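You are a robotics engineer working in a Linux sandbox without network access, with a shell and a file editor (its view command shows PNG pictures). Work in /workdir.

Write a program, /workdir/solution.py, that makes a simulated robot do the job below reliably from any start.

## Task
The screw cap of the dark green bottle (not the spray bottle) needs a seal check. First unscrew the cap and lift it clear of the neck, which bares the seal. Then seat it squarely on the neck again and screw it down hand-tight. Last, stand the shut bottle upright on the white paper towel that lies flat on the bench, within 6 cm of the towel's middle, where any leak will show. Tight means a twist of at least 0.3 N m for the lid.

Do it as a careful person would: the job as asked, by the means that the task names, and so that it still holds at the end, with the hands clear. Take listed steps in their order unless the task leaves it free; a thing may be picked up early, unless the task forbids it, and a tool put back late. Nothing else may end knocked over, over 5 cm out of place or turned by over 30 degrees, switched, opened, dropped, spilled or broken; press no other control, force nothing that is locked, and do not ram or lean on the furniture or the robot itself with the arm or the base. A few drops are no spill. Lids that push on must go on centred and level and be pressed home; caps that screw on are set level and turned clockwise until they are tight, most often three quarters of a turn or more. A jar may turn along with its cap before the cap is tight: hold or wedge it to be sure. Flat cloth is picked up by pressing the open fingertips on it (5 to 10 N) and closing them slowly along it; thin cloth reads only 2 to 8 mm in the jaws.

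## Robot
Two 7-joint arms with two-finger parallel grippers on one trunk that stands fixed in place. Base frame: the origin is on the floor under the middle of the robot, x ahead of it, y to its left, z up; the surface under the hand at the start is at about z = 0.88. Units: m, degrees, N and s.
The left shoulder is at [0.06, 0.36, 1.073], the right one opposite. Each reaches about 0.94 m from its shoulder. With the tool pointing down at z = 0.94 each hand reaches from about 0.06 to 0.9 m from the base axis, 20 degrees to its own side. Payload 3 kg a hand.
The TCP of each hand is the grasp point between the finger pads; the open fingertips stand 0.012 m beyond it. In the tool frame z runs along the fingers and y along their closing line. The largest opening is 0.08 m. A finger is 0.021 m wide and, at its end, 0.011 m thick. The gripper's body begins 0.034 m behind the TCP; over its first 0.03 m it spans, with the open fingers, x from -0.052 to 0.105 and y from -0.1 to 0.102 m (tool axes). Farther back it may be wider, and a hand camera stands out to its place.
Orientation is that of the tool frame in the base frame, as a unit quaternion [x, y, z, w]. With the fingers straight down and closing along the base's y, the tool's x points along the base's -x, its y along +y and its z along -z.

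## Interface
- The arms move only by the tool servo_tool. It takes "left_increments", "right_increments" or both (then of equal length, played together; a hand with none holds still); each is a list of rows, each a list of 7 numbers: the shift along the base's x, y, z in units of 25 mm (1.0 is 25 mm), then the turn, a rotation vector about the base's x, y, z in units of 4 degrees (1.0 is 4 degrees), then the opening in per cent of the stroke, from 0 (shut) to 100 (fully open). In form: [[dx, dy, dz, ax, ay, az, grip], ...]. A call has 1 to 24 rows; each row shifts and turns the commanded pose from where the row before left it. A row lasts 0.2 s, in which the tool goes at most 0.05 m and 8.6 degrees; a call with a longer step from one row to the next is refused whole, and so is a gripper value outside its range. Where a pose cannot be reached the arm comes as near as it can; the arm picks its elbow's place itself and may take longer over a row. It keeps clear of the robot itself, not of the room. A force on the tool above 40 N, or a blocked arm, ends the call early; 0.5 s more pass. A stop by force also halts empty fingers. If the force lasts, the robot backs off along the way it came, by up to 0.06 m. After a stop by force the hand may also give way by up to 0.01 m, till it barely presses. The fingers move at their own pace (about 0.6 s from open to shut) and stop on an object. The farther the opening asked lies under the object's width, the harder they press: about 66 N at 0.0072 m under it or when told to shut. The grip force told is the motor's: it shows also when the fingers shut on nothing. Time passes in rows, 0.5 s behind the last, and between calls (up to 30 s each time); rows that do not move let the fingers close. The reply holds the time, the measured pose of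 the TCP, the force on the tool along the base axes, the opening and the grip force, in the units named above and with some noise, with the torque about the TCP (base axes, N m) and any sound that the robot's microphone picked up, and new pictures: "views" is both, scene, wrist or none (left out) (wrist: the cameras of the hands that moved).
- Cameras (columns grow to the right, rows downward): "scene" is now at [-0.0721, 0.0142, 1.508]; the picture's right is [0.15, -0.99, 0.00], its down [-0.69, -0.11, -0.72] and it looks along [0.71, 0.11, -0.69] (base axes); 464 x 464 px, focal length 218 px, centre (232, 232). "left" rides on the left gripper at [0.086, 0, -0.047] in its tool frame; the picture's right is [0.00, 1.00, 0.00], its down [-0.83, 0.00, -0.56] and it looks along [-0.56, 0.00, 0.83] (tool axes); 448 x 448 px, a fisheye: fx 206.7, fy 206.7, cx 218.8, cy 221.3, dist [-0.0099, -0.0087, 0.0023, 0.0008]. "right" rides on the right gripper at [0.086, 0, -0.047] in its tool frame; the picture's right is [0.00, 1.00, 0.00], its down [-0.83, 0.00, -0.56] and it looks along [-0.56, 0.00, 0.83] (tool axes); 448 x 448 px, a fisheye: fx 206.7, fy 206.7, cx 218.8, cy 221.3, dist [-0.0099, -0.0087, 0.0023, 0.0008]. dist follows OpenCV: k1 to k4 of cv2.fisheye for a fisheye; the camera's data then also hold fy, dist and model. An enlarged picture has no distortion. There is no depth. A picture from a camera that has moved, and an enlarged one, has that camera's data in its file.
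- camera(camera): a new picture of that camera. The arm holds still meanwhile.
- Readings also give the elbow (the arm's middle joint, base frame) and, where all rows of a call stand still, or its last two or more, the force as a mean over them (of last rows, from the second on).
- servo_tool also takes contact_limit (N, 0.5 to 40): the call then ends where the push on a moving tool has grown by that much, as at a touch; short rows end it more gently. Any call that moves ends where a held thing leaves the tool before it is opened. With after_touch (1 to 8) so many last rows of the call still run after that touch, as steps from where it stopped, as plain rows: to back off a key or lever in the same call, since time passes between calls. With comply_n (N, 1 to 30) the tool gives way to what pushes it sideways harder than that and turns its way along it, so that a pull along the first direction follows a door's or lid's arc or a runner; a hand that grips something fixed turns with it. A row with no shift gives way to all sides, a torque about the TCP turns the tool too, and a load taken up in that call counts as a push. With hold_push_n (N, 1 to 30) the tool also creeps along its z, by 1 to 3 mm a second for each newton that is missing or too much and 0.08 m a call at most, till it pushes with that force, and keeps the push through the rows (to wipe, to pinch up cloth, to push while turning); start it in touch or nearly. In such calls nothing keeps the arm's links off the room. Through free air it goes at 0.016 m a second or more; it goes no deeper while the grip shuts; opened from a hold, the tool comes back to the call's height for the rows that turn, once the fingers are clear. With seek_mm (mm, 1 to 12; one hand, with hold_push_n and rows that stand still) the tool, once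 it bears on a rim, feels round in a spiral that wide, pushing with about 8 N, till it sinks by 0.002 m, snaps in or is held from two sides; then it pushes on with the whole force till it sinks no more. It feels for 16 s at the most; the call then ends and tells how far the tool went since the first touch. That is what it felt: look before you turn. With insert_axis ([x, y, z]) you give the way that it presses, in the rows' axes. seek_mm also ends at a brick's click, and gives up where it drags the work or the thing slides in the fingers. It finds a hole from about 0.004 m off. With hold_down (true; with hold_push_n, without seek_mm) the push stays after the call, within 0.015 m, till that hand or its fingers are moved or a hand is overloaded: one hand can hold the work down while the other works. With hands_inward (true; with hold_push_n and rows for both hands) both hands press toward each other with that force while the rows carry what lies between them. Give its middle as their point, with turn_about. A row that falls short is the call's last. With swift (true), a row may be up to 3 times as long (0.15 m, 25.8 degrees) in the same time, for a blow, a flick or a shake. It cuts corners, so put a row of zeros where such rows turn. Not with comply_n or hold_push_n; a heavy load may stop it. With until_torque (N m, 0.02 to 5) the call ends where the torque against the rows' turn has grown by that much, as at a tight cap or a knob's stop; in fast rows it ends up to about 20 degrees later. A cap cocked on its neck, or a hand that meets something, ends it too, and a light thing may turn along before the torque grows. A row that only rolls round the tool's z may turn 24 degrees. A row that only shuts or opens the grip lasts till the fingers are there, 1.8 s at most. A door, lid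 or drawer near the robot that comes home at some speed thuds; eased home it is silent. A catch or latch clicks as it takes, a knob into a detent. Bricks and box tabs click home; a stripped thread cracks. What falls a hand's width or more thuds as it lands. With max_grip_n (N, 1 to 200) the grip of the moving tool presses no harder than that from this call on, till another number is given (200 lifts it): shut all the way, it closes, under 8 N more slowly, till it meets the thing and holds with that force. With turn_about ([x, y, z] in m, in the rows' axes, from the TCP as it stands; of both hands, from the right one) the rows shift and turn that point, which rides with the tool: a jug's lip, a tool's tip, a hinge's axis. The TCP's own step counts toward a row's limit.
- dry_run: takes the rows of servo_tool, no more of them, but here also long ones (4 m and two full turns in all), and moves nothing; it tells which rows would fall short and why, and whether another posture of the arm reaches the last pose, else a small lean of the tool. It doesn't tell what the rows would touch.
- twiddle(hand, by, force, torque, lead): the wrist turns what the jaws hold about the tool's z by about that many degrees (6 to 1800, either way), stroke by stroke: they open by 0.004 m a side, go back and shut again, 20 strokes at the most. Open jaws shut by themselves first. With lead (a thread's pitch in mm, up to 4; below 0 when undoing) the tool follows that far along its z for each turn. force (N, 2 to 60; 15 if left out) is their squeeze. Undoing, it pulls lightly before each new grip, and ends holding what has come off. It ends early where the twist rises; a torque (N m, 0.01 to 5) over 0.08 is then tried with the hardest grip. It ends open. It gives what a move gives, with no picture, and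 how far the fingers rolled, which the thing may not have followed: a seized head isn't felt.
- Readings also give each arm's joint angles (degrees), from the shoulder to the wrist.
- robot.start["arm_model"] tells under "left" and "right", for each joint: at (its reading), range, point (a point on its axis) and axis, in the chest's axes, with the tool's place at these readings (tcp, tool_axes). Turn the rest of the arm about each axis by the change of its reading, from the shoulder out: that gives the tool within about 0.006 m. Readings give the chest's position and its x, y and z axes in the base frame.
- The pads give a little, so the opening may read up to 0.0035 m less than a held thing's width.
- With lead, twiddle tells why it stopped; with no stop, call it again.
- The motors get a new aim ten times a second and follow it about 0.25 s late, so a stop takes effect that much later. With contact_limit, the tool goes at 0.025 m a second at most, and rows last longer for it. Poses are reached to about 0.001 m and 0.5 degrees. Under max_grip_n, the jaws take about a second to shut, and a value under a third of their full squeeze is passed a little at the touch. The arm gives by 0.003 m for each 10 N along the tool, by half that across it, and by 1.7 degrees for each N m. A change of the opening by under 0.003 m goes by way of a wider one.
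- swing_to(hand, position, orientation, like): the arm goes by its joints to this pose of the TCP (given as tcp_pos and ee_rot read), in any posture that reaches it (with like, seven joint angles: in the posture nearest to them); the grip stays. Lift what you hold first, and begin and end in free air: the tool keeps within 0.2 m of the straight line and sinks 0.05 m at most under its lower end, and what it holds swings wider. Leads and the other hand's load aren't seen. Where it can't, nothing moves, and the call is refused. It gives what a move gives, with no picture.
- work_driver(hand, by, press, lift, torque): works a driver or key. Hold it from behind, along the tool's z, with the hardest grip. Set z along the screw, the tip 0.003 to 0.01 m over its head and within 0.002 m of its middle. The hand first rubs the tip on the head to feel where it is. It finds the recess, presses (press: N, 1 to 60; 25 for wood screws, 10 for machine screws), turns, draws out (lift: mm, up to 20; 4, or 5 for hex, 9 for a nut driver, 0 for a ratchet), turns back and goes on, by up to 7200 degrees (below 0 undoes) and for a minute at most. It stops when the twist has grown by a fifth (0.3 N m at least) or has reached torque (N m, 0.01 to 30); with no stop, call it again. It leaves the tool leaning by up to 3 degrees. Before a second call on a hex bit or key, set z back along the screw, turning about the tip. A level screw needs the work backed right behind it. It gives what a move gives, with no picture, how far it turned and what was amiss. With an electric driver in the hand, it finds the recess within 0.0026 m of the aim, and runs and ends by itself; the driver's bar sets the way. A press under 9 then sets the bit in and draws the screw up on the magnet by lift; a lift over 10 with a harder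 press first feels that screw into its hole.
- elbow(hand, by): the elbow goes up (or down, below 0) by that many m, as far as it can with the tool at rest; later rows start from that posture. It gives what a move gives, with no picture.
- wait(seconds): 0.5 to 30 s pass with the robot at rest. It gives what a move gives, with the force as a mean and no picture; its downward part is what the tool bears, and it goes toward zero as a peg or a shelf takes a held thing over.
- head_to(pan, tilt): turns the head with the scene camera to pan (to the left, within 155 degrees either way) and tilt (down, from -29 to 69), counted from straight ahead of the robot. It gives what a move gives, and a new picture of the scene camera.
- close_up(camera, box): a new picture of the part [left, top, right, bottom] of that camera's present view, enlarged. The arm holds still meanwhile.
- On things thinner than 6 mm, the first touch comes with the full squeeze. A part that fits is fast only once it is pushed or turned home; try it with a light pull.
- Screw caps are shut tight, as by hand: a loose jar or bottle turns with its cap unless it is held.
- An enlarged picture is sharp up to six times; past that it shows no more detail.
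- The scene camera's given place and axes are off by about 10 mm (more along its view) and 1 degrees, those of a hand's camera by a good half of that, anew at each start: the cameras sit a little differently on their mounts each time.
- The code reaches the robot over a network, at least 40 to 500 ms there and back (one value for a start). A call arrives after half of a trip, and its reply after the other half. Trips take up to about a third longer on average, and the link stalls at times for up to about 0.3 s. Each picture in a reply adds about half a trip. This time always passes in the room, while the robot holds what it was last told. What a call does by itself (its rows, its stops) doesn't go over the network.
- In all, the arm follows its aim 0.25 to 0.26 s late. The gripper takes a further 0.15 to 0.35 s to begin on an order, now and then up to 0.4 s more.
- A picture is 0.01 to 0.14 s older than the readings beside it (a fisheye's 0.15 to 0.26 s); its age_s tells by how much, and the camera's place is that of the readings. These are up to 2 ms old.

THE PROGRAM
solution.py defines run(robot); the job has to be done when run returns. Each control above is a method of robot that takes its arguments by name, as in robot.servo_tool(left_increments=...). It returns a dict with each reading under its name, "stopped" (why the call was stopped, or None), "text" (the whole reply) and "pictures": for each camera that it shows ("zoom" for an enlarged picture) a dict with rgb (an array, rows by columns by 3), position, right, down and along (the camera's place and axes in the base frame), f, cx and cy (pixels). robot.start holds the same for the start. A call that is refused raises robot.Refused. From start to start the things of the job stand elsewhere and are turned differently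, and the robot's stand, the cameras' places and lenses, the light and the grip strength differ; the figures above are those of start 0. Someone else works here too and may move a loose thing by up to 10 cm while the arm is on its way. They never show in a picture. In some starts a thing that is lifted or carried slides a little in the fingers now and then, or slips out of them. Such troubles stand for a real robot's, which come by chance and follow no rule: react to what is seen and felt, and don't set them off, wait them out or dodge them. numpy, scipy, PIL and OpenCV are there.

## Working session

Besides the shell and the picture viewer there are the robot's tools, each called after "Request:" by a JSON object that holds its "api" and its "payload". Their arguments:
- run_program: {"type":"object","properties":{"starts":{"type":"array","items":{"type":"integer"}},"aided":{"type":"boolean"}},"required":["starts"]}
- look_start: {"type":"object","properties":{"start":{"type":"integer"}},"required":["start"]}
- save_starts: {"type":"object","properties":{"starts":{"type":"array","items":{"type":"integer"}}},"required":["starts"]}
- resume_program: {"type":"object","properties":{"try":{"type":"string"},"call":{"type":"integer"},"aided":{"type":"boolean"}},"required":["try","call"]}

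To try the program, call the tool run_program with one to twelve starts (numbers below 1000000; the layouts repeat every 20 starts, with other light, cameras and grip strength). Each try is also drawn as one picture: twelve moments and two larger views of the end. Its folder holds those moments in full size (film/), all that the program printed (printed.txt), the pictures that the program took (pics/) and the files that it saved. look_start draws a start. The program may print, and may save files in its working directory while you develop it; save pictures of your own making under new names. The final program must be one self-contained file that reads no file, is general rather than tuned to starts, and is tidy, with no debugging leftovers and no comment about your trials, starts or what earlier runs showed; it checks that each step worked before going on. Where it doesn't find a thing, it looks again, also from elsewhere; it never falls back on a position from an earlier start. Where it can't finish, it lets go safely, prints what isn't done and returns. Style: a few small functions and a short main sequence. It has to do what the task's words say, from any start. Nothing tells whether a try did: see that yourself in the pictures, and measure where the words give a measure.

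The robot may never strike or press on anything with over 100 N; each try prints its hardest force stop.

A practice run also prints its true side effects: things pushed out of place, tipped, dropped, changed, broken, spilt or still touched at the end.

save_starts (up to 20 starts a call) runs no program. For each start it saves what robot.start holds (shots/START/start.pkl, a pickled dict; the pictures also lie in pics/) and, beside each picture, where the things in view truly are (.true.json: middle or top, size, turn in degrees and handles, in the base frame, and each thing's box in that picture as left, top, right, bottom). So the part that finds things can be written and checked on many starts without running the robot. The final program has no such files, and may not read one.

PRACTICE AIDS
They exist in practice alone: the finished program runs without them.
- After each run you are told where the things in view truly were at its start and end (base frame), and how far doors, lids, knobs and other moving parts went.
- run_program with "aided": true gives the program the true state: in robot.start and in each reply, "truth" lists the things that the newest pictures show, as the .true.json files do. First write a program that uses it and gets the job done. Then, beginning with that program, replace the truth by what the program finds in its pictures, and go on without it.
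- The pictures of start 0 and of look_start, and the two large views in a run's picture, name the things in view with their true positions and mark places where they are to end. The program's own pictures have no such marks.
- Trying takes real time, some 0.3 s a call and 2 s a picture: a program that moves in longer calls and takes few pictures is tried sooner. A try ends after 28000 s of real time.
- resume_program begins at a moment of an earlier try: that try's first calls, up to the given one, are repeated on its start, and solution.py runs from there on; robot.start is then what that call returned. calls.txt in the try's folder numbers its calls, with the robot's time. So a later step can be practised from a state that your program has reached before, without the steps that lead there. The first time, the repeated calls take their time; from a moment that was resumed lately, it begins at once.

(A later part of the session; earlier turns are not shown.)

View /workdir/pics/m0.png

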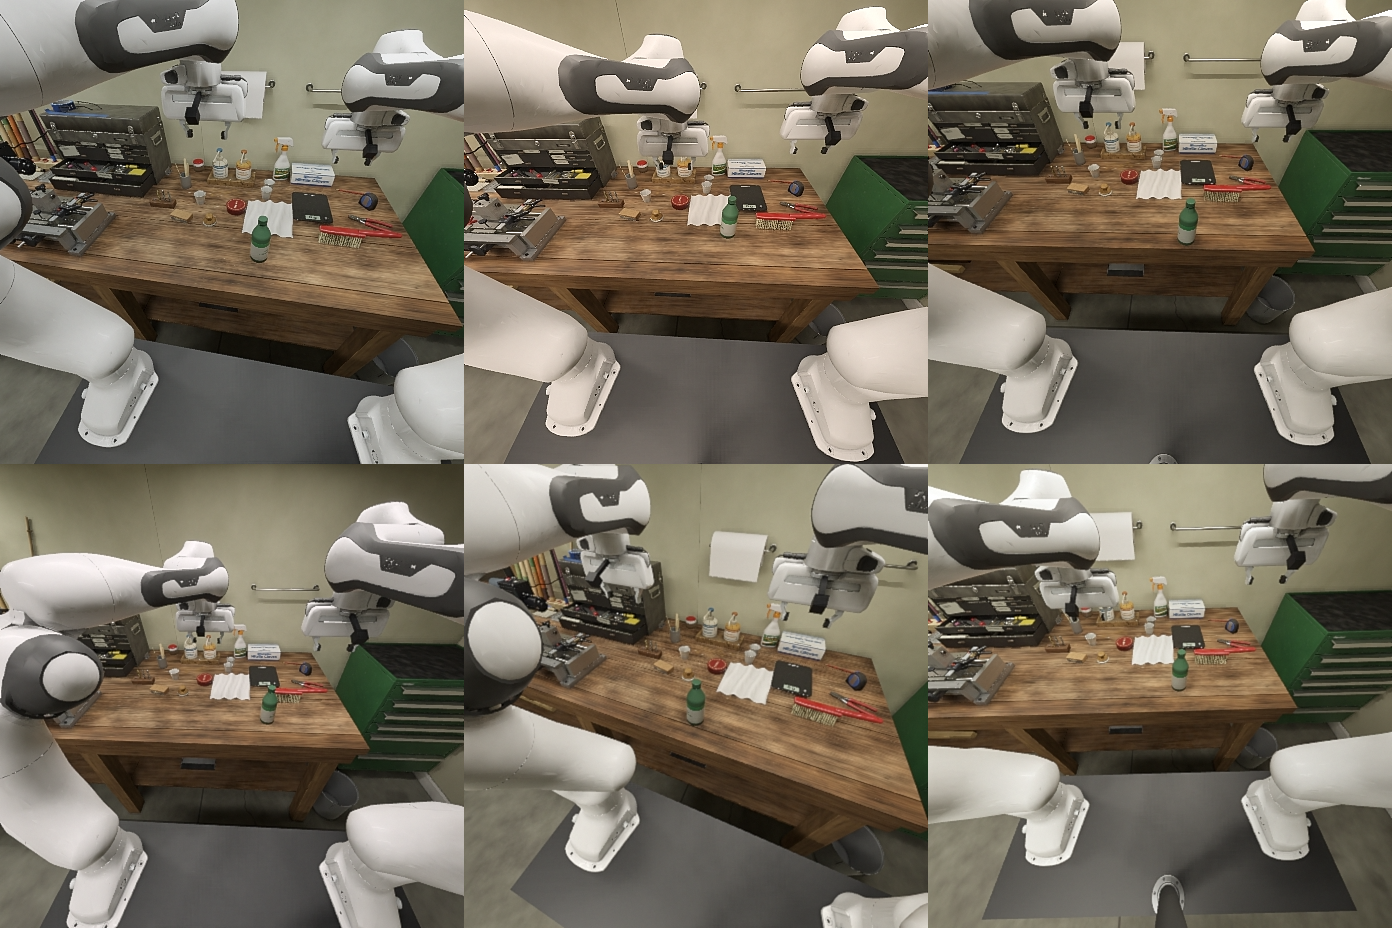

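View /workdir/pics/m6.png

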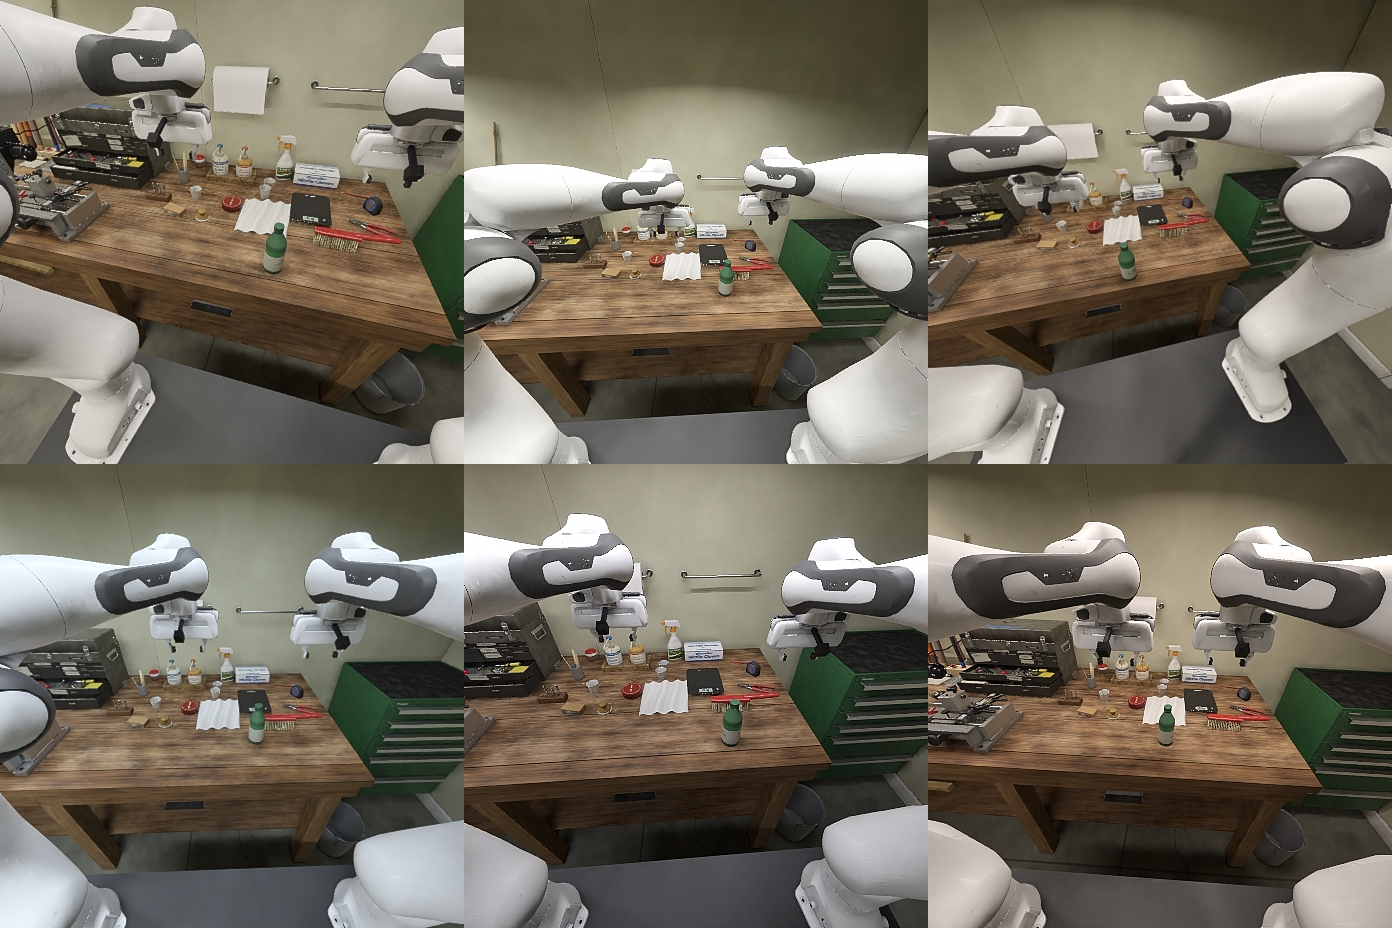

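View /workdir/pics/m12.png

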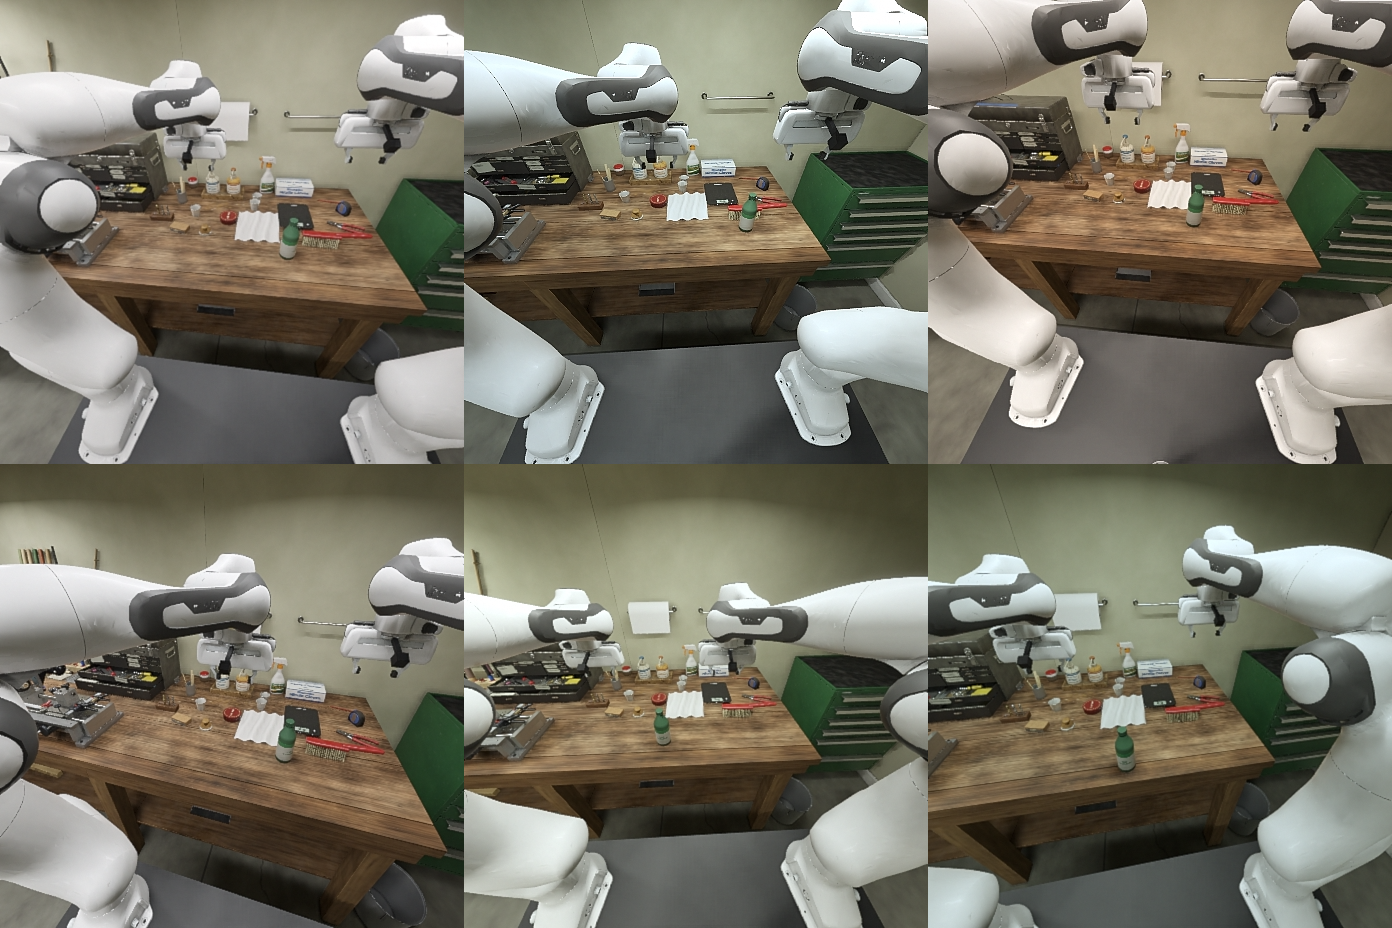

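```bash
cd /workdir; cat > solution.py <<'EOF'
import numpy as np, pickle, time, os
def run(robot):
    s=robot.start
    print(os.getcwd(), [a for a in dir(robot) if not a.startswith('_')])
    print(s.get('truth'))
    r=robot.close_up(camera='scene', box=[222,202,300,280]); print(r['text']); print({k:v for k,v in r['pictures']['zoom'].items() if k!='rgb'}, r['pictures']['zoom']['rgb'].shape)
    r=robot.close_up(camera='scene', box=[140,40,270,170])
    r=robot.close_up(camera='left', box=[90,90,180,180]); print({k:v for k,v in r['pictures']['zoom'].items() if k!='rgb'}, r['pictures']['zoom']['rgb'].shape)
    # left hand level, pointing to -y, camera up
    from scipy.spatial.transform import Rotation as R
    z=np.array([0.5,-0.866,0]); x=np.array([0,0,1.]); y=np.cross(z,x)
    q=R.from_matrix(np.c_[x,y,z]).as_quat()
    try:
        r=robot.swing_to(hand='left', position=[0.40,0.13,1.06], orientation=list(map(float,q)))
        print(r['text'])
    except robot.Refused as e:
        print('refused',e)
    r=robot.camera(camera='scene')
    r=robot.camera(camera='left')
    r=robot.close_up(camera='scene', box=[120,130,290,300])
    r=robot.camera(camera='right')
EOF
```

```text
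(no output)
```

Request:
{"api": "run_program", "payload": {"starts": [0], "aided": true}}

```text
start 0: the program ran to its end; ended at 9 s after 8 calls; force stops 0; side effects: none; picture: runs/002_start0/film.png
truly, at the start (base frame, m): green cleaner bottle middle [0.469, 0.013, 0.971], turned -45.0 degrees; paper towel middle [0.702, -0.011, 0.886]; hand brush middle [0.6, -0.35, 0.919], turned 88.0 degrees; lid middle [0.469, 0.013, 1.058], turned -45.0 degrees; kitchen scale tare button middle [0.714, -0.255, 0.899], slid to -0.0 (shut 0.0, open 0.002); kitchen scale middle [0.8, -0.2, 0.889], turned -90.0 degrees; pliers middle [0.737, -0.442, 0.888], turned 70.0 degrees; felt buffing pad middle [0.63, 0.24, 0.902], turned 0.0 degrees
truly, at the end (base frame, m): green cleaner bottle middle [0.469, 0.013, 0.971], turned -45.0 degrees; paper towel middle [0.702, -0.011, 0.886]; lid middle [0.469, 0.013, 1.058], turned -45.0 degrees; hand brush middle [0.6, -0.35, 0.919], turned 88.0 degrees; felt buffing pad middle [0.63, 0.24, 0.902], turned 0.0 degrees; kitchen scale tare button middle [0.714, -0.255, 0.899], slid to -0.0 (shut 0.0, open 0.002); kitchen scale middle [0.8, -0.2, 0.889], turned -90.0 degrees; wax tin lid middle [0.74, 0.14, 0.905], turned 0.0 degrees; cork sanding block middle [0.64, 0.37, 0.893], turned 75.0 degrees; tin of cue wax middle [0.74, 0.14, 0.892], turned 0.0 degrees; pliers middle [0.737, -0.442, 0.888], turned 70.0 degrees; mixing cup middle [0.77, 0.32, 0.905], turned 0.0 degrees
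truly, parts that move: kitchen scale tare button slides from 0 (shut) to 2 (open) mm: -0 at the start, -0 to -0 on the way, -0 at the end
3], 'yaw': -45.0, 'tilt': 0, 'foot_top_z': [0.88, 1.063]}, {'name': 'paper towel', 'centre': [0.702, -0.011, 0.886], 'corners': [[0.816, 0.091, 0.886], [0.586, 0.092, 0.88], [0.589, -0.113, 0.88], [0.818, -0.115, 0.889]], 'top_z': 0.897}, {'name': 'hand brush', 'centre': [0.6, -0.35, 0.919], 'size': [0.284, 0.036, 0.078], 'yaw': 88.0, 'tilt': 0, 'foot_top_z': [0.88, 0.958], 'handles': [[0.597, -0.434, 0.943]]}, {'name': 'lid', 'centre': [0.469, 0.013, 1.058], 'size': [0.03, 0.03, 0.016], 'yaw': -45.0, 'tilt': 0, 'foot_top_z': [1.05, 1.066]}, {'name': 'kitchen scale tare button', 'centre': [0.714, -0.255, 0.899], 'handles': [[0.714, -0.255, 0.901]], 'moves': 'slides', 'axis': [0.0, 0.0, -1.0], 'now': -0.0, 'shut_open': [0.0, 0.002]}, {'name': 'kitchen scale', 'centre': [0.8, -0.2, 0.889], 'size': [0.17, 0.22, 0.018], 'yaw': -90.0, 'tilt': 0, 'foot_top_z': [0.88, 0.898]}, {'name': 'pliers', 'centre': [0.737, -0.442, 0.888], 'size': [0.173, 0.04, 0.016], 'yaw': 70.0, 'tilt': 1, 'foot_top_z': [0.878, 0.897], 'handles': [[0.716, -0.477, 0.887]]}, {'name': 'felt buffing pad', 'centre': [0.63, 0.24, 0.902], 'size': [0.06, 0.06, 0.044], 'yaw': 0.0, 'tilt': 0, 'foot_top_z': [0.88, 0.924]}]
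5.95 times; it has an f, cx and cy of its own
{'position': array([-0.0721,  0.0142,  1.508 ]), 'right': array([ 0.1526, -0.9883,  0.    ]), 'down': array([-0.6859, -0.1059, -0.72  ]), 'along': array([ 0.7115,  0.1099, -0.694 ]), 'f': 1297.5, 'cx': 59.5, 'cy': 178.5, 'age_s': 0.036} (464, 464, 3)
{'position': array([0.4207, 0.1847, 1.35  ]), 'right': array([-1.1e-03,  1.0e+00,  2.0e-04]), 'down': array([8.273e-01, 7.000e-04, 5.619e-01]), 'along': array([ 5.619e-01,  8.000e-04, -8.273e-01]), 'f': 643.4, 'cx': 570.2, 'cy': 579.6, 'age_s': 0.154} (448, 448, 3)
time_s: 6.1
left_tcp_pos: [0.3996, 0.1304, 1.0599]
left_ee_rot: [0.612, -0.354, 0.613, 0.353]
left_force: [-0.2, -0.1, 0.5]
left_ft_torque: [-0.03, -0.01, 0.02]
left_opening: 0.0801
left_grip_force: 0.1
left_joint angles: [39.7, -32.3, -21.7, 170.9, 130.3, 53.7, 20.3]
left_elbow: [-0.0044, 0.4526, 1.3808]
right_tcp_pos: [0.6101, -0.2302, 1.2094]
right_ee_rot: [0.0, 1.0, 0.0, 0.0]
right_force: [-0.4, -1.0, 0.6]
right_ft_torque: [0.02, 0.03, -0.02]
right_opening: 0.0799
right_grip_force: 0.2
right_joint angles: [7.9, 0.5, 5.5, 97.5, -0.1, 81.9, 13.3]
right_elbow: [0.1419, -0.3413, 1.3889]
chest position: [0.0002, 0.0, 1.073]
chest axes: [[1.0, 0.0001, -0.0001], [-0.0001, 1.0, 0.0], [0.0001, 0.0, 1.0]]
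head pan, tilt: [8.8, 43.9]
```

```bash
cd /workdir; ls -R runs/002_start0; cat runs/002_start0/calls.txt; head -c 600 runs/002_start0/printed.txt; cat > mont.py <<'EOF'
import sys
from PIL import Image
def mont(files,out,cols=3,size=464):
    rows=(len(files)+cols-1)//cols
    im=Image.new('RGB',(size*min(cols,len(files)),size*rows))
    for i,f in enumerate(files):
        a=Image.open(f).convert('RGB') if isinstance(f,str) else Image.fromarray(f)
        k=size/max(a.size)
        if abs(k-1)>0.05: a=a.resize((int(a.size[0]*k),int(a.size[1]*k)),Image.LANCZOS)
        im.paste(a,((i%cols)*size,(i//cols)*size))
    im.save(out)
if __name__=='__main__':
    mont(sys.argv[4:],sys.argv[1],int(sys.argv[2]),int(sys.argv[3]))
EOF
python3 mont.py pics/a.png 3 464 $(ls runs/002_start0/pics/*.png | grep -v 000_ | head -6)
```

```text
runs/002_start0:
calls.txt
film
film.png
pics
printed.txt
solution.py

runs/002_start0/film:
00_0s.png
01_0s.png
02_6s.png
03_6s.png
04_6s.png
05_6s.png
06_7s.png
07_7s.png
08_7s.png
09_7s.png
10_9s.png
11_9s.png

runs/002_start0/pics:
000_left.json
000_left.png
000_right.json
000_right.png
000_scene.json
000_scene.png
001_zoom.json
001_zoom.png
002_zoom.json
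002_zoom.png
003_zoom.json
003_zoom.png
006_scene.json
006_scene.png
007_left.json
007_left.png
008_zoom.json
008_zoom.png
009_right.json
009_right.png
1 0.2 s close_up
2 0.9 s close_up
3 1.4 s close_up
4 6.1 s swing_to
5 6.5 s camera
6 7.2 s camera
7 7.8 s close_up
8 8.4 s camera
/workdir/runs/002_start0 ['Refused', 'start']
[{'name': 'green cleaner bottle', 'centre': [0.469, 0.013, 0.971], 'size': [0.064, 0.064, 0.183], 'yaw': -45.0, 'tilt': 0, 'foot_top_z': [0.88, 1.063]}, {'name': 'paper towel', 'centre': [0.702, -0.011, 0.886], 'corners': [[0.816, 0.091, 0.886], [0.586, 0.092, 0.88], [0.589, -0.113, 0.88], [0.818, -0.115, 0.889]], 'top_z': 0.897}, {'name': 'hand brush', 'centre': [0.6, -0.35, 0.919], 'size': [0.284, 0.036, 0.078], 'yaw': 88.0, 'tilt': 0, 'foot_top_z': [0.88, 0.958], 'handles': [[0.597, -0.434, 0.943]]}, {'name': 'lid', 'centre': [0.469, 0.013, 1.05
```

View /workdir/pics/a.png

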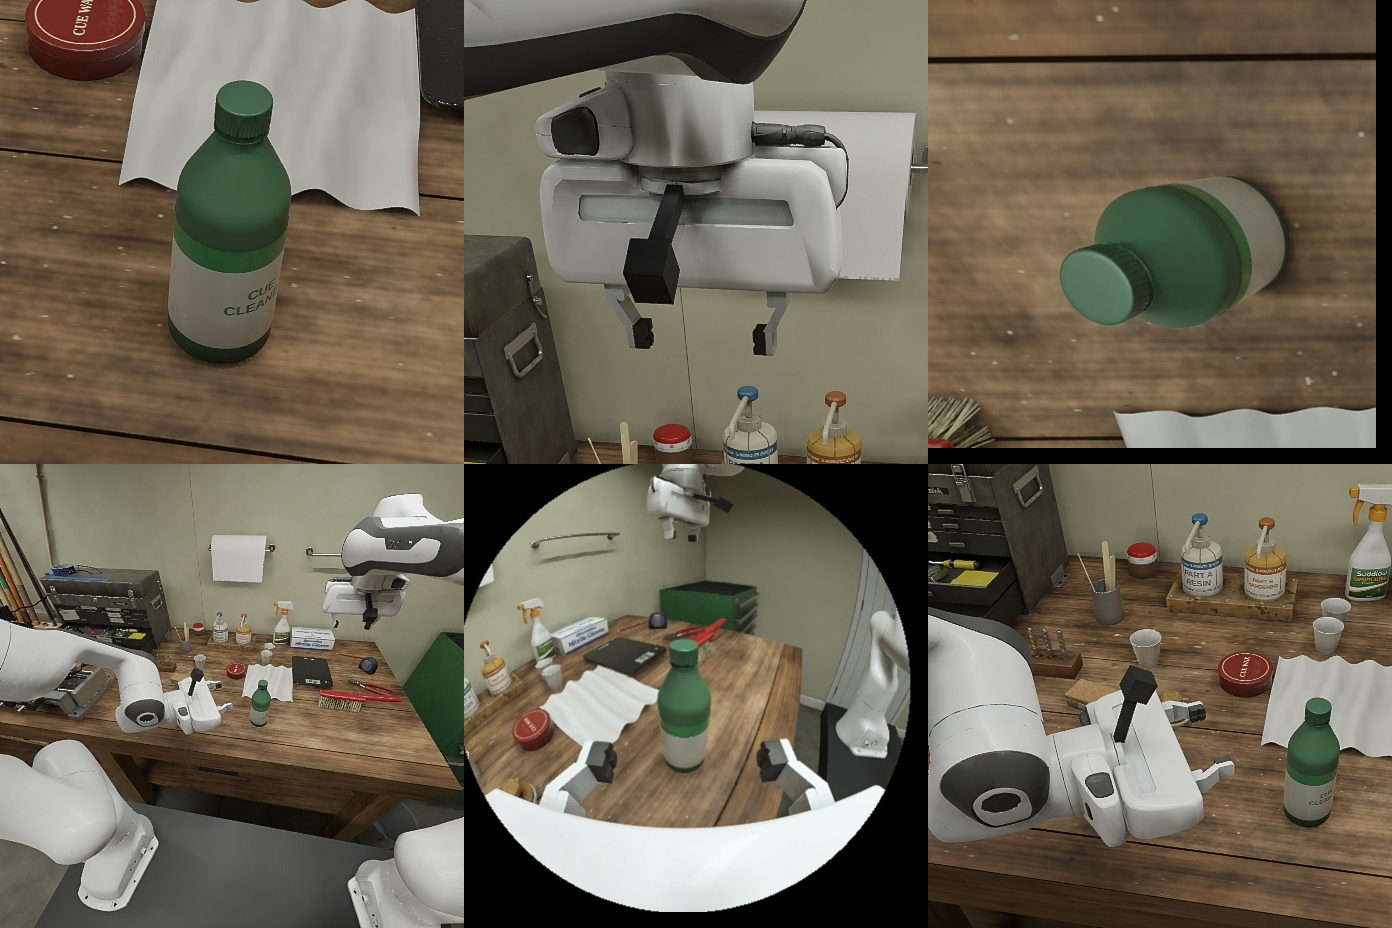

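```bash
cd /workdir; cat > kin.py <<'EOF'
import numpy as np, pickle
from scipy.spatial.transform import Rotation as R
from scipy.optimize import least_squares
S=pickle.load(open('/workdir/shots/0/start.pkl','rb'))
CH=np.array([0,0,1.073])
def rod(a,t):
    K=np.array([[0,-a[2],a[1]],[a[2],0,-a[0]],[-a[1],a[0],0]])
    return np.eye(3)+np.sin(t)*K+(1-np.cos(t))*K@K
def fk(hand,q):
    m=S['arm_model'][hand]
    Rm=np.eye(3); t=np.zeros(3); pts=[]; axs=[]
    for i in range(7):
        a=np.array(m['axis'][i]); a/=np.linalg.norm(a); p=np.array(m['point'][i])
        pts.append(Rm@p+t+CH); axs.append(Rm@a)
        Ri=rod(a,np.radians(q[i]-m['at'][i]))
        t=t+Rm@(p-Ri@p); Rm=Rm@Ri
    return Rm@np.array(m['tcp'])+t+CH, Rm@np.array(m['tool_axes']).T, np.array(pts), np.array(axs)
def level(az,tilt=0):
    a=np.radians(az); t=np.radians(tilt)
    z=np.array([np.cos(a)*np.cos(t),np.sin(a)*np.cos(t),-np.sin(t)]); y=np.array([np.sin(a),-np.cos(a),0]); x=np.cross(y,z)
    return np.c_[x,y,z]
def ik(hand,p,Rt,q0,fix=None,w=1e-4):
    rg=np.array(S['arm_model'][hand]['range'])
    q=np.clip(np.array(q0,float),rg[:,0]+.1,rg[:,1]-.1)
    for it in range(60):
        P,Rm,pts,axs=fk(hand,q)
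        e=np.r_[p-P,0.3*R.from_matrix(Rt@Rm.T).as_rotvec()]
        J=np.r_[np.cross(axs,P-pts).T,0.3*axs.T]
        if fix is not None: J[:,fix]=0
        if np.linalg.norm(e)<1e-4: return q,True
        d=J.T@np.linalg.solve(J@J.T+w*np.eye(6),e)
        d*=min(1,0.4/np.abs(d).max())
        q=np.clip(q+np.degrees(d),rg[:,0],rg[:,1])
    return q,False
if __name__=='__main__':
    np.set_printoptions(precision=3,suppress=True,linewidth=200)
    P,Rm,pts,axs=fk('left',[39.7,-32.3,-21.7,170.9,130.3,53.7,20.3]); print(P,Rm,pts,axs,sep='\n')
    print(fk('left',S['left_joint angles'])[3], fk('right',S['right_joint angles'])[3])
    rg=np.array(S['arm_model']['left']['range'])
    for p in [(0.41,0.22),(0.42,0.02),(0.45,-0.07),(0.58,-0.03),(0.61,-0.28),(0.70,-0.01),(0.8,-0.01),(0.8,0.04),(0.7,0.09)]:
        print('p',p)
        for az in (-30,-45,-60,-75,-90,-105):
            out=[]
            for q3 in (-90,-60,-30,0,30,60):
                q,ok=ik('left',np.array([*p,0.95]),level(az),[20-q3,20,q3,130,120,50,20],fix=2)
                if ok:
                    P,Rm,pts,axs=fk('left',q)
                    mg=np.minimum(q-rg[:,0],rg[:,1]-q).min()
                    out.append((mg,q,pts[4][2],pts[3],axs[5][2]))
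            if out:
                o=max(out,key=lambda o:o[0]); print('   az',az,len(out),'margin %.0f'%o[0],o[1].round(),'wrist z %.3f'%o[2],'elbow',o[3],'ax6z %.2f'%o[4])
            else: print('   az',az,'none')
EOF
python3 kin.py
```

```text
[0.4  0.13 1.06]
[[-0.001 -0.866  0.501]
 [-0.001 -0.501 -0.866]
 [ 1.    -0.001 -0.001]]
[[ 0.06   0.36   1.073]
 [ 0.06   0.36   1.073]
 [-0.07   0.468  1.34 ]
 [-0.001  0.45   1.381]
 [ 0.27   0.294  1.142]
 [ 0.27   0.294  1.142]
 [ 0.35   0.217  1.06 ]]
[[ 0.     0.    -1.   ]
 [ 0.639  0.769  0.   ]
 [ 0.411 -0.341 -0.845]
 [ 0.353  0.915 -0.198]
 [-0.539  0.371  0.756]
 [-0.812 -0.469 -0.348]
 [-0.501  0.866  0.001]]
[[ 0.     0.    -1.   ]
 [ 0.222  0.975  0.   ]
 [ 0.206 -0.047 -0.977]
 [ 0.344  0.939  0.028]
 [-0.936  0.345 -0.073]
 [ 0.346  0.938 -0.   ]
 [ 0.     0.     1.   ]] [[ 0.     0.     1.   ]
 [-0.137  0.991  0.   ]
 [ 0.009  0.001  1.   ]
 [-0.232  0.973  0.001]
 [ 0.963  0.23  -0.139]
 [-0.232  0.973 -0.001]
 [ 0.002 -0.    -1.   ]]
p (0.41, 0.22)
   az -30 none
   az -45 1 margin 2 [ 75. -43. -90. 172. 122.  49. -16.] wrist z 1.035 elbow [0.083 0.589 1.305] ax6z 0.28
   az -60 6 margin 6 [ 76. -34. -90. 168. 101.  54.   4.] wrist z 1.038 elbow [0.097 0.552 1.335] ax6z -0.06
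   az -75 5 margin 12 [-72.   6.  60. 162.  92.  84.  15.] wrist z 1.035 elbow [0.152 0.41  1.383] ax6z -0.26
   az -90 5 margin 22 [ 49.  18. -60. 152.  85. 108.  16.] wrist z 1.035 elbow [0.204 0.303 1.36 ] ax6z -0.28
   az -105 5 margin 32 [ 49.  29. -60. 142.  77. 121.  14.] wrist z 1.035 elbow [0.239 0.261 1.328] ax6z -0.24
p (0.42, 0.02)
   az -30 none
   az -45 none
   az -60 5 margin 14 [-28.  10.  60. 158. 150.  71.   1.] wrist z 1.038 elbow [0.179 0.343 1.377] ax6z -0.01
   az -75 5 margin 21 [-35.  16.  60. 153. 125.  67.   6.] wrist z 1.038 elbow [0.207 0.375 1.364] ax6z -0.11
   az -90 5 margin 27 [-38.  24.  60. 147. 102.  64.  14.] wrist z 1.035 elbow [0.236 0.409 1.344] ax6z -0.25
   az -105 5 margin 35 [-11.  20.  30. 139.  89.  80.  23.] wrist z 1.031 elbow [0.239 0.351 1.346] ax6z -0.40
p (0.45, -0.07)
   az -30 none
   az -45 none
   az -60 3 margin 10 [-21.  29.  60. 142. 154.  59. -13.] wrist z 1.036 elbow [0.263 0.361 1.329] ax6z 0.23
   az -75 5 margin 33 [-24.  33.  60. 138. 131.  54.  -2.] wrist z 1.038 elbow [0.276 0.378 1.317] ax6z 0.03
   az -90 5 margin 41 [-26.  37.  60. 133. 106.  51.  12.] wrist z 1.036 elbow [0.294 0.395 1.299] ax6z -0.21
   az -105 5 margin 47 [  0.  28.  30. 127.  95.  73.  26.] wrist z 1.029 elbow [0.27  0.318 1.319] ax6z -0.44
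p (0.58, -0.03)
   az -30 none
   az -45 1 margin 5 [-27.  43.  60. 128. 159.  53. -25.] wrist z 1.030 elbow [0.31  0.409 1.277] ax6z 0.42
   az -60 5 margin 28 [-29.  44.  60. 124. 136.  45.  -9.] wrist z 1.037 elbow [0.313 0.419 1.271] ax6z 0.16
   az -75 5 margin 52 [-30.  47.  60. 121. 109.  42.  10.] wrist z 1.037 elbow [0.32  0.428 1.258] ax6z -0.17
   az -90 5 margin 58 [ -6.  35.  30. 116.  98.  66.  28.] wrist z 1.027 elbow [0.301 0.344 1.293] ax6z -0.48
   az -105 5 margin 62 [ 19.  37.   0. 106.  93.  88.  37.] wrist z 1.020 elbow [0.301 0.279 1.277] ax6z -0.60
p (0.61, -0.28)
   az -30 none
   az -45 none
   az -60 3 margin 16 [  7.  71.  60.  76. 148.  25. -28.] wrist z 1.028 elbow [0.361 0.25  1.138] ax6z 0.46
   az -75 4 margin 38 [ 24.  55.  30.  78. 126.  38.  19.] wrist z 1.033 elbow [0.318 0.201 1.196] ax6z -0.33
   az -90 5 margin 45 [ 41.  54.   0.  75. 119.  59.  43.] wrist z 1.015 elbow [0.288 0.159 1.193] ax6z -0.68
   az -105 5 margin 37 [ 38.  62.   0.  62. 104.  71.  54.] wrist z 1.002 elbow [0.309 0.164 1.15 ] ax6z -0.80
p (0.7, -0.01)
   az -30 none
   az -45 4 margin 17 [-27.  57.  60. 106. 147.  37. -23.] wrist z 1.031 elbow [0.349 0.426 1.21 ] ax6z 0.39
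   az -60 5 margin 41 [-27.  58.  60. 103. 117.  32.   2.] wrist z 1.038 elbow [0.351 0.426 1.207] ax6z -0.04
   az -75 5 margin 56 [ -6.  43.  30. 101. 105.  56.  29.] wrist z 1.027 elbow [0.332 0.347 1.253] ax6z -0.49
   az -90 5 margin 54 [ 16.  45.   0.  92. 102.  79.  42.] wrist z 1.015 elbow [0.331 0.284 1.239] ax6z -0.67
   az -105 5 margin 46 [14. 53.  0. 77. 89. 91. 49.] wrist z 1.008 elbow [0.354 0.289 1.196] ax6z -0.76
p (0.8, -0.01)
   az -30 1 margin 2 [-19.  69.  60.  85. 162.  34. -40.] wrist z 1.017 elbow [0.376 0.392 1.149] ax6z 0.65
   az -45 4 margin 31 [-18.  68.  60.  80. 132.  24. -12.] wrist z 1.036 elbow [0.376 0.387 1.151] ax6z 0.21
   az -60 4 margin 45 [ -1.  54.  30.  82. 115.  43.  27.] wrist z 1.028 elbow [0.358 0.326 1.203] ax6z -0.46
   az -75 5 margin 45 [ 17.  54.   0.  76. 111.  66.  46.] wrist z 1.011 elbow [0.351 0.273 1.192] ax6z -0.72
   az -90 5 margin 35 [14. 64.  0. 59. 98. 79. 56.] wrist z 0.999 elbow [0.371 0.284 1.139] ax6z -0.83
   az -105 none
p (0.8, 0.04)
   az -30 2 margin 6 [-25.  66.  60.  90. 158.  34. -36.] wrist z 1.021 elbow [0.367 0.425 1.164] ax6z 0.59
   az -45 4 margin 33 [-24.  66.  60.  86. 128.  26.  -8.] wrist z 1.037 elbow [0.367 0.421 1.165] ax6z 0.13
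   az -60 5 margin 48 [ -7.  51.  30.  87. 112.  46.  28.] wrist z 1.028 elbow [0.353 0.353 1.217] ax6z -0.47
   az -75 5 margin 47 [ 12.  52.   0.  80. 109.  70.  45.] wrist z 1.012 elbow [0.352 0.297 1.205] ax6z -0.71
   az -90 5 margin 38 [10. 61.  0. 64. 96. 82. 55.] wrist z 1.001 elbow [0.372 0.307 1.154] ax6z -0.81
   az -105 none
p (0.7, 0.09)
   az -30 1 margin 4 [-38.  50.  60. 119. 160.  48. -30.] wrist z 1.026 elbow [0.317 0.469 1.243] ax6z 0.50
   az -45 4 margin 28 [-39.  51.  60. 115. 136.  39. -12.] wrist z 1.036 elbow [0.317 0.474 1.239] ax6z 0.20
   az -60 5 margin 46 [-39.  53.  60. 112. 107.  37.  11.] wrist z 1.036 elbow [0.32 0.48 1.23] ax6z -0.19
   az -75 5 margin 59 [-17.  40.  30. 107.  98.  63.  31.] wrist z 1.025 elbow [0.318 0.396 1.27 ] ax6z -0.52
   az -90 5 margin 57 [ 6. 42.  0. 97. 95. 86. 41.] wrist z 1.017 elbow [0.331 0.331 1.253] ax6z -0.65
   az -105 5 margin 49 [ 5. 50.  0. 82. 83. 97. 47.] wrist z 1.010 elbow [0.355 0.335 1.211] ax6z -0.73
```

```bash
cd /workdir; cat > dev.py <<'EOF'
import numpy as np
from scipy.spatial.transform import Rotation as R
np.set_printoptions(precision=4,suppress=True,linewidth=200)
def level(az):
    a=np.radians(az); z=np.array([np.cos(a),np.sin(a),0]); x=np.array([0,0,1.]); return R.from_matrix(np.c_[x,np.cross(z,x),z])
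def down(yaw):
    return R.from_euler('z',yaw,degrees=True)*R.from_quat([0,1,0,0])
class B:
    def __init__(s,robot):
        s.robot=robot; s.r=robot.start; s.grip={h:100*min(1,s.r[h+'_opening']/0.08) for h in('left','right')}; s.truth={}
        s.upd(robot.start)
    def upd(s,r):
        if 'left_tcp_pos' in r: s.r=r
        for t in r.get('truth') or []: s.truth[t['name']]=t
        return r
    def call(s,name,**k):
        return s.upd(getattr(s.robot,name)(**k))
    def pos(s,h): return np.array(s.r[h+'_tcp_pos'])
    def rot(s,h): return R.from_quat(s.r[h+'_ee_rot'])
    def show(s,tag,h):
        r=s.r
        print(tag,'t',r['time_s'],h,r[h+'_tcp_pos'],'F',r[h+'_force'],'T',r[h+'_ft_torque'],'op',r[h+'_opening'],r[h+'_grip_force'],'q',r[h+'_joint angles'],r['stopped'])
    def extra(s,r):
        print('   >>',[l for l in r['text'].split('\n') if not l.startswith(('left_','right_','chest','head','time_s'))])
    def step(s,h,d=(0,0,0),rv=(0,0,0),grip=None,v=0.03,w=8,n=None,**k):
        d=np.array(d,float); rv=np.array(rv,float)
        if grip is not None: s.grip[h]=grip
        n=n or max(1,int(np.ceil(max(np.linalg.norm(d)/v,np.linalg.norm(rv)/w))))
        row=[*map(float,d/n/0.025),*map(float,rv/n/4),float(s.grip[h])]
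        while n>0:
            r=s.call('servo_tool',**{h+'_increments':[row]*min(n,24)},**k); n-=24
            if r['stopped']: break
        return r
    def move(s,h,p=None,rot=None,**k):
        d=np.zeros(3) if p is None else np.array(p)-s.pos(h)
        rv=np.zeros(3) if rot is None else (rot*s.rot(h).inv()).as_rotvec(degrees=True)
        return s.step(h,d,rv,**k)
    def swing(s,h,p,rot,like=None):
        k={'like':list(map(float,like))} if like is not None else {}
        return s.call('swing_to',hand=h,position=list(map(float,p)),orientation=list(map(float,rot.as_quat())),**k)
    def zoom(s,p,half=0.06):
        c=s.robot.start['pictures']['scene']
        d=np.array(p)-c['position']; z=d@c['along']
        u=c['cx']+c['f']*(d@c['right'])/z; v=c['cy']+c['f']*(d@c['down'])/z; m=c['f']*half/z
        return s.call('close_up',camera='scene',box=[int(u-m),int(v-m),int(u+m),int(v+m)])
EOF
cat > solution.py <<'EOF'
import sys; sys.path.insert(0,'/workdir')
from dev import *
def run(robot):
    b=B(robot)
    p=np.array(b.truth['green cleaner bottle']['centre']); az=-70
    rot=level(az); z=rot.as_matrix()[:,2]
    g=np.array([p[0],p[1],0.955])
    r=b.swing('left',g-0.10*z+[0,0,0.12],rot,like=[-30,30,60,140,130,55,0]); b.show('swing','left'); b.extra(r)
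    b.move('left',g-0.10*z,rot,views='wrist'); b.show('pre','left')
    b.move('left',g-0.05*z,rot,views='wrist'); b.show('pre','left')
    b.move('left',g,rot,v=0.01,views='wrist'); b.show('at','left')
    r=b.step('left',grip=0,views='wrist'); b.show('shut','left'); b.extra(r)
    print(b.truth['lid'])
    c=np.array(b.truth['lid']['centre'])
    b.move('right',c+[0,0,0.10],down(az+360 if False else 0),views='both'); b.show('above','right')
    b.move('right',c+[0,0,0.0],down(0),grip=60,v=0.015,views='both'); b.show('at','right')
    b.zoom(c,0.15)
    r=b.step('right',grip=0,views='wrist'); b.show('shut','right'); b.show('    ','left')
    b.call('camera',camera='left')
    for i in range(6):
        r=b.step('right',rv=[0,0,5 if i<3 else 20],w=5); b.show('turn','right'); b.show('    ','left'); b.extra(r)
        b.call('camera',camera='left'); print(b.truth['lid'],b.truth['green cleaner bottle'])
EOF
```

```text
(no output)
```

Request:
{"api": "run_program", "payload": {"starts": [0], "aided": true}}

```text
start 0: the program ran to its end; ended at 33 s after 22 calls; force stops 0; side effects: cleaner bottle is still touched; cleaner bottle/cap is still touched; picture: runs/003_start0/film.png
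truly, at the start (base frame, m): green cleaner bottle middle [0.469, 0.013, 0.971], turned -45.0 degrees; paper towel middle [0.702, -0.011, 0.886]; hand brush middle [0.6, -0.35, 0.919], turned 88.0 degrees; lid middle [0.469, 0.013, 1.058], turned -45.0 degrees; kitchen scale tare button middle [0.714, -0.255, 0.899], slid to -0.0 (shut 0.0, open 0.002); kitchen scale middle [0.8, -0.2, 0.889], turned -90.0 degrees; pliers middle [0.737, -0.442, 0.888], turned 70.0 degrees; felt buffing pad middle [0.63, 0.24, 0.902], turned 0.0 degrees
truly, at the end (base frame, m): green cleaner bottle middle [0.47, 0.014, 0.972], turned -45.0 degrees; paper towel middle [0.702, -0.011, 0.886]; lid middle [0.47, 0.014, 1.059], turned 30.0 degrees; felt buffing pad middle [0.63, 0.24, 0.902], turned 0.0 degrees; wax tin lid middle [0.74, 0.14, 0.905], turned 0.0 degrees; tin of cue wax middle [0.74, 0.14, 0.892], turned 0.0 degrees; hand brush middle [0.6, -0.35, 0.919], turned 88.0 degrees; mixing cup middle [0.86, 0.01, 0.905], turned 0.0 degrees; kitchen scale middle [0.8, -0.2, 0.889], turned -90.0 degrees; cork sanding block middle [0.64, 0.37, 0.893], turned 75.0 degrees; mixing cup middle [0.77, 0.32, 0.905], turned 0.0 degrees
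truly, parts that move: kitchen scale tare button slides from 0 (shut) to 2 (open) mm: -0 at the start, -0 to -0 on the way, -0 at the end
21.2, 118.0, -0.8, 60.0, 28.6] None
     t 25.1 left [0.4703, 0.0142, 0.9551] F [-0.2, 0.7, 0.2] T [0.06, 0.03, 0.37] op 0.0622 66.0 q [9.8, 10.8, 16.9, 147.9, 134.3, 71.7, 13.1] None
   >> ["right joints allow a turn about the tool's z of: [90.0, -230.0]"]
{'name': 'lid', 'centre': [0.47, 0.014, 1.059], 'size': [0.03, 0.03, 0.016], 'yaw': -31.0, 'tilt': 0, 'foot_top_z': [1.051, 1.067]} {'name': 'green cleaner bottle', 'centre': [0.47, 0.014, 0.972], 'size': [0.064, 0.064, 0.183], 'yaw': -44.0, 'tilt': 0, 'foot_top_z': [0.88, 1.063]}
turn t 27.5 right [0.4703, 0.014, 1.0584] F [-0.6, -1.4, 1.5] T [-0.06, 0.0, -0.02] op 0.0284 66.1 q [21.1, 2.2, 21.5, 117.9, -0.9, 60.2, 8.0] None
     t 27.5 left [0.4701, 0.0143, 0.9551] F [0.2, -0.1, 0.3] T [-0.06, 0.09, -0.01] op 0.0622 65.9 q [9.7, 11.0, 16.7, 147.8, 133.4, 72.0, 13.4] None
   >> ["right joints allow a turn about the tool's z of: [110.0, -210.0]"]
{'name': 'lid', 'centre': [0.47, 0.014, 1.059], 'size': [0.03, 0.03, 0.016], 'yaw': -10.0, 'tilt': 0, 'foot_top_z': [1.051, 1.067]} {'name': 'green cleaner bottle', 'centre': [0.47, 0.014, 0.972], 'size': [0.064, 0.064, 0.183], 'yaw': -45.0, 'tilt': 0, 'foot_top_z': [0.88, 1.063]}
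turn t 29.8 right [0.4703, 0.0138, 1.0586] F [-0.6, 0.2, 2.3] T [0.0, -0.01, 0.0] op 0.0284 66.3 q [20.7, 2.1, 21.8, 117.9, -1.0, 60.2, -12.0] None
     t 29.8 left [0.4702, 0.0143, 0.9551] F [0.7, 1.1, 1.2] T [0.04, 0.0, 0.0] op 0.0622 66.1 q [9.7, 11.0, 16.7, 147.7, 133.4, 71.9, 13.4] None
   >> ["right joints allow a turn about the tool's z of: [130.0, -190.0]"]
{'name': 'lid', 'centre': [0.47, 0.014, 1.059], 'size': [0.03, 0.03, 0.016], 'yaw': 10.0, 'tilt': 0, 'foot_top_z': [1.051, 1.067]} {'name': 'green cleaner bottle', 'centre': [0.47, 0.014, 0.972], 'size': [0.064, 0.064, 0.183], 'yaw': -45.0, 'tilt': 0, 'foot_top_z': [0.88, 1.063]}
turn t 32.2 right [0.4703, 0.0142, 1.0589] F [-0.8, -0.9, 2.2] T [0.02, 0.02, -0.05] op 0.0284 66.4 q [20.4, 2.2, 22.2, 117.8, -1.1, 60.4, -31.8] None
     t 32.2 left [0.4702, 0.0144, 0.9551] F [0.8, 1.6, -0.1] T [-0.02, 0.03, 0.06] op 0.0622 66.2 q [9.7, 11.0, 16.7, 147.8, 133.4, 72.1, 13.3] None
   >> ["right joints allow a turn about the tool's z of: [150.0, -170.0]"]
{'name': 'lid', 'centre': [0.47, 0.014, 1.059], 'size': [0.03, 0.03, 0.016], 'yaw': 30.0, 'tilt': 0, 'foot_top_z': [1.051, 1.067]} {'name': 'green cleaner bottle', 'centre': [0.47, 0.014, 0.972], 'size': [0.064, 0.064, 0.183], 'yaw': -45.0, 'tilt': 0, 'foot_top_z': [0.88, 1.063]}
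```

```bash
cd /workdir; cut -c1-230 runs/003_start0/printed.txt | grep -v "^{'name" | head -24; cat runs/003_start0/calls.txt | head -12; ls runs/003_start0/pics/*.png | xargs -n1 basename | tr '\n' ' '
```

```text
swing t 3.7 left [0.4348, 0.1075, 1.0746] F [0.0, -0.1, 0.5] T [-0.03, -0.02, 0.0] op 0.0801 0.1 q [4.4, -21.1, 11.5, 162.5, 121.1, 72.0, 34.3] None
   >> []
pre t 5.5 left [0.4342, 0.107, 0.9558] F [0.4, 1.0, -0.3] T [-0.02, -0.01, 0.01] op 0.0801 0.0 q [2.7, 3.3, 10.3, 159.9, 121.8, 80.5, 14.1] None
pre t 7.0 left [0.451, 0.0592, 0.9544] F [-0.5, -0.4, 0.3] T [-0.01, -0.02, 0.03] op 0.0801 0.1 q [6.5, 7.3, 13.9, 154.1, 127.9, 76.8, 13.8] None
at t 9.1 left [0.4701, 0.014, 0.9548] F [0.3, -0.3, 0.6] T [0.03, 0.02, 0.02] op 0.0801 0.1 q [9.7, 11.1, 16.7, 147.7, 133.3, 72.0, 13.3] None
shut t 11.3 left [0.4702, 0.0141, 0.955] F [0.9, 0.1, -0.6] T [0.03, 0.04, -0.02] op 0.0622 65.9 q [9.7, 11.0, 16.7, 147.7, 133.4, 72.0, 13.3] None
   >> ["left joints allow a turn about the tool's z of: [220.0, -100.0]"]
above t 14.4 right [0.4698, 0.0116, 1.1578] F [0.6, -0.1, -1.1] T [0.02, 0.0, -0.02] op 0.0799 0.0 q [21.4, -1.7, 20.6, 107.6, 0.4, 74.1, 41.9] None
at t 17.2 right [0.47, 0.0143, 1.0579] F [0.2, 0.2, -0.6] T [-0.05, 0.0, 0.01] op 0.048 0.0 q [21.7, 2.2, 21.0, 118.0, -0.9, 60.0, 43.1] None
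shut t 19.6 right [0.4702, 0.014, 1.0582] F [0.1, -1.1, 0.2] T [0.01, 0.01, -0.02] op 0.0284 66.0 q [21.6, 2.1, 20.9, 118.0, -1.0, 60.0, 43.1] None
     t 19.6 left [0.4703, 0.0143, 0.9551] F [0.1, 1.8, 0.4] T [0.02, 0.03, 0.0] op 0.0622 66.2 q [9.7, 11.0, 16.7, 147.7, 133.4, 72.0, 13.3] None
turn t 21.6 right [0.4704, 0.0138, 1.0582] F [-0.6, 0.0, -0.4] T [-0.06, 0.01, -0.55] op 0.0284 65.7 q [21.5, 2.1, 21.0, 118.1, -0.8, 59.9, 38.9] None
     t 21.6 left [0.4704, 0.0143, 0.9551] F [-0.3, -0.1, -0.1] T [0.07, 0.06, 0.54] op 0.0622 65.8 q [9.9, 10.7, 16.9, 148.0, 134.8, 71.6, 12.9] None
   >> ["right joints allow a turn about the tool's z of: [80.0, -240.0]"]
turn t 23.4 right [0.4704, 0.0137, 1.0581] F [0.6, 0.1, 0.2] T [0.01, 0.02, -0.51] op 0.0284 66.2 q [21.5, 2.1, 21.1, 118.1, -0.8, 60.0, 33.6] None
     t 23.4 left [0.4703, 0.0142, 0.9551] F [-0.1, -0.4, 1.0] T [0.05, 0.0, 0.47] op 0.0622 66.0 q [9.9, 10.8, 16.9, 148.0, 134.6, 71.6, 13.0] None
   >> ["right joints allow a turn about the tool's z of: [80.0, -240.0]"]
turn t 25.1 right [0.4704, 0.0137, 1.0581] F [-0.2, -0.3, 0.6] T [0.0, 0.01, -0.37] op 0.0284 66.0 q [21.4, 2.1, 21.2, 118.0, -0.8, 60.0, 28.6] None
     t 25.1 left [0.4703, 0.0142, 0.9551] F [-0.2, 0.7, 0.2] T [0.06, 0.03, 0.37] op 0.0622 66.0 q [9.8, 10.8, 16.9, 147.9, 134.3, 71.7, 13.1] None
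   >> ["right joints allow a turn about the tool's z of: [90.0, -230.0]"]
turn t 27.5 right [0.4703, 0.014, 1.0584] F [-0.6, -1.4, 1.5] T [-0.06, 0.0, -0.02] op 0.0284 66.1 q [21.1, 2.2, 21.5, 117.9, -0.9, 60.2, 8.0] None
     t 27.5 left [0.4701, 0.0143, 0.9551] F [0.2, -0.1, 0.3] T [-0.06, 0.09, -0.01] op 0.0622 65.9 q [9.7, 11.0, 16.7, 147.8, 133.4, 72.0, 13.4] None
   >> ["right joints allow a turn about the tool's z of: [110.0, -210.0]"]
turn t 29.8 right [0.4703, 0.0138, 1.0586] F [-0.6, 0.2, 2.3] T [0.0, -0.01, 0.0] op 0.0284 66.3 q [20.7, 2.1, 21.8, 117.9, -1.0, 60.2, -12.0] None
1 3.7 s swing_to
2 5.5 s servo_tool
3 7.0 s servo_tool
4 9.1 s servo_tool
5 11.3 s servo_tool
6 14.4 s servo_tool
7 17.2 s servo_tool
8 18.0 s close_up
9 19.6 s servo_tool
10 20.3 s camera
11 21.6 s servo_tool
12 22.1 s camera
000_left.png 000_right.png 000_scene.png 002_left.png 004_left.png 005_left.png 006_left.png 008_right.png 008_scene.png 009_right.png 009_scene.png 010_zoom.png 011_right.png 012_left.png 014_left.png 017_left.png 019_left.png 021_left.png 024_left.png 026_left.png 
```

```bash
cd /workdir/runs/003_start0/pics; python3 /workdir/mont.py /workdir/pics/a.png 3 448 002_left.png 004_left.png 006_left.png 008_right.png 009_right.png 010_zoom.png 011_right.png 012_left.png 026_left.png
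```

```text
(no output)
```

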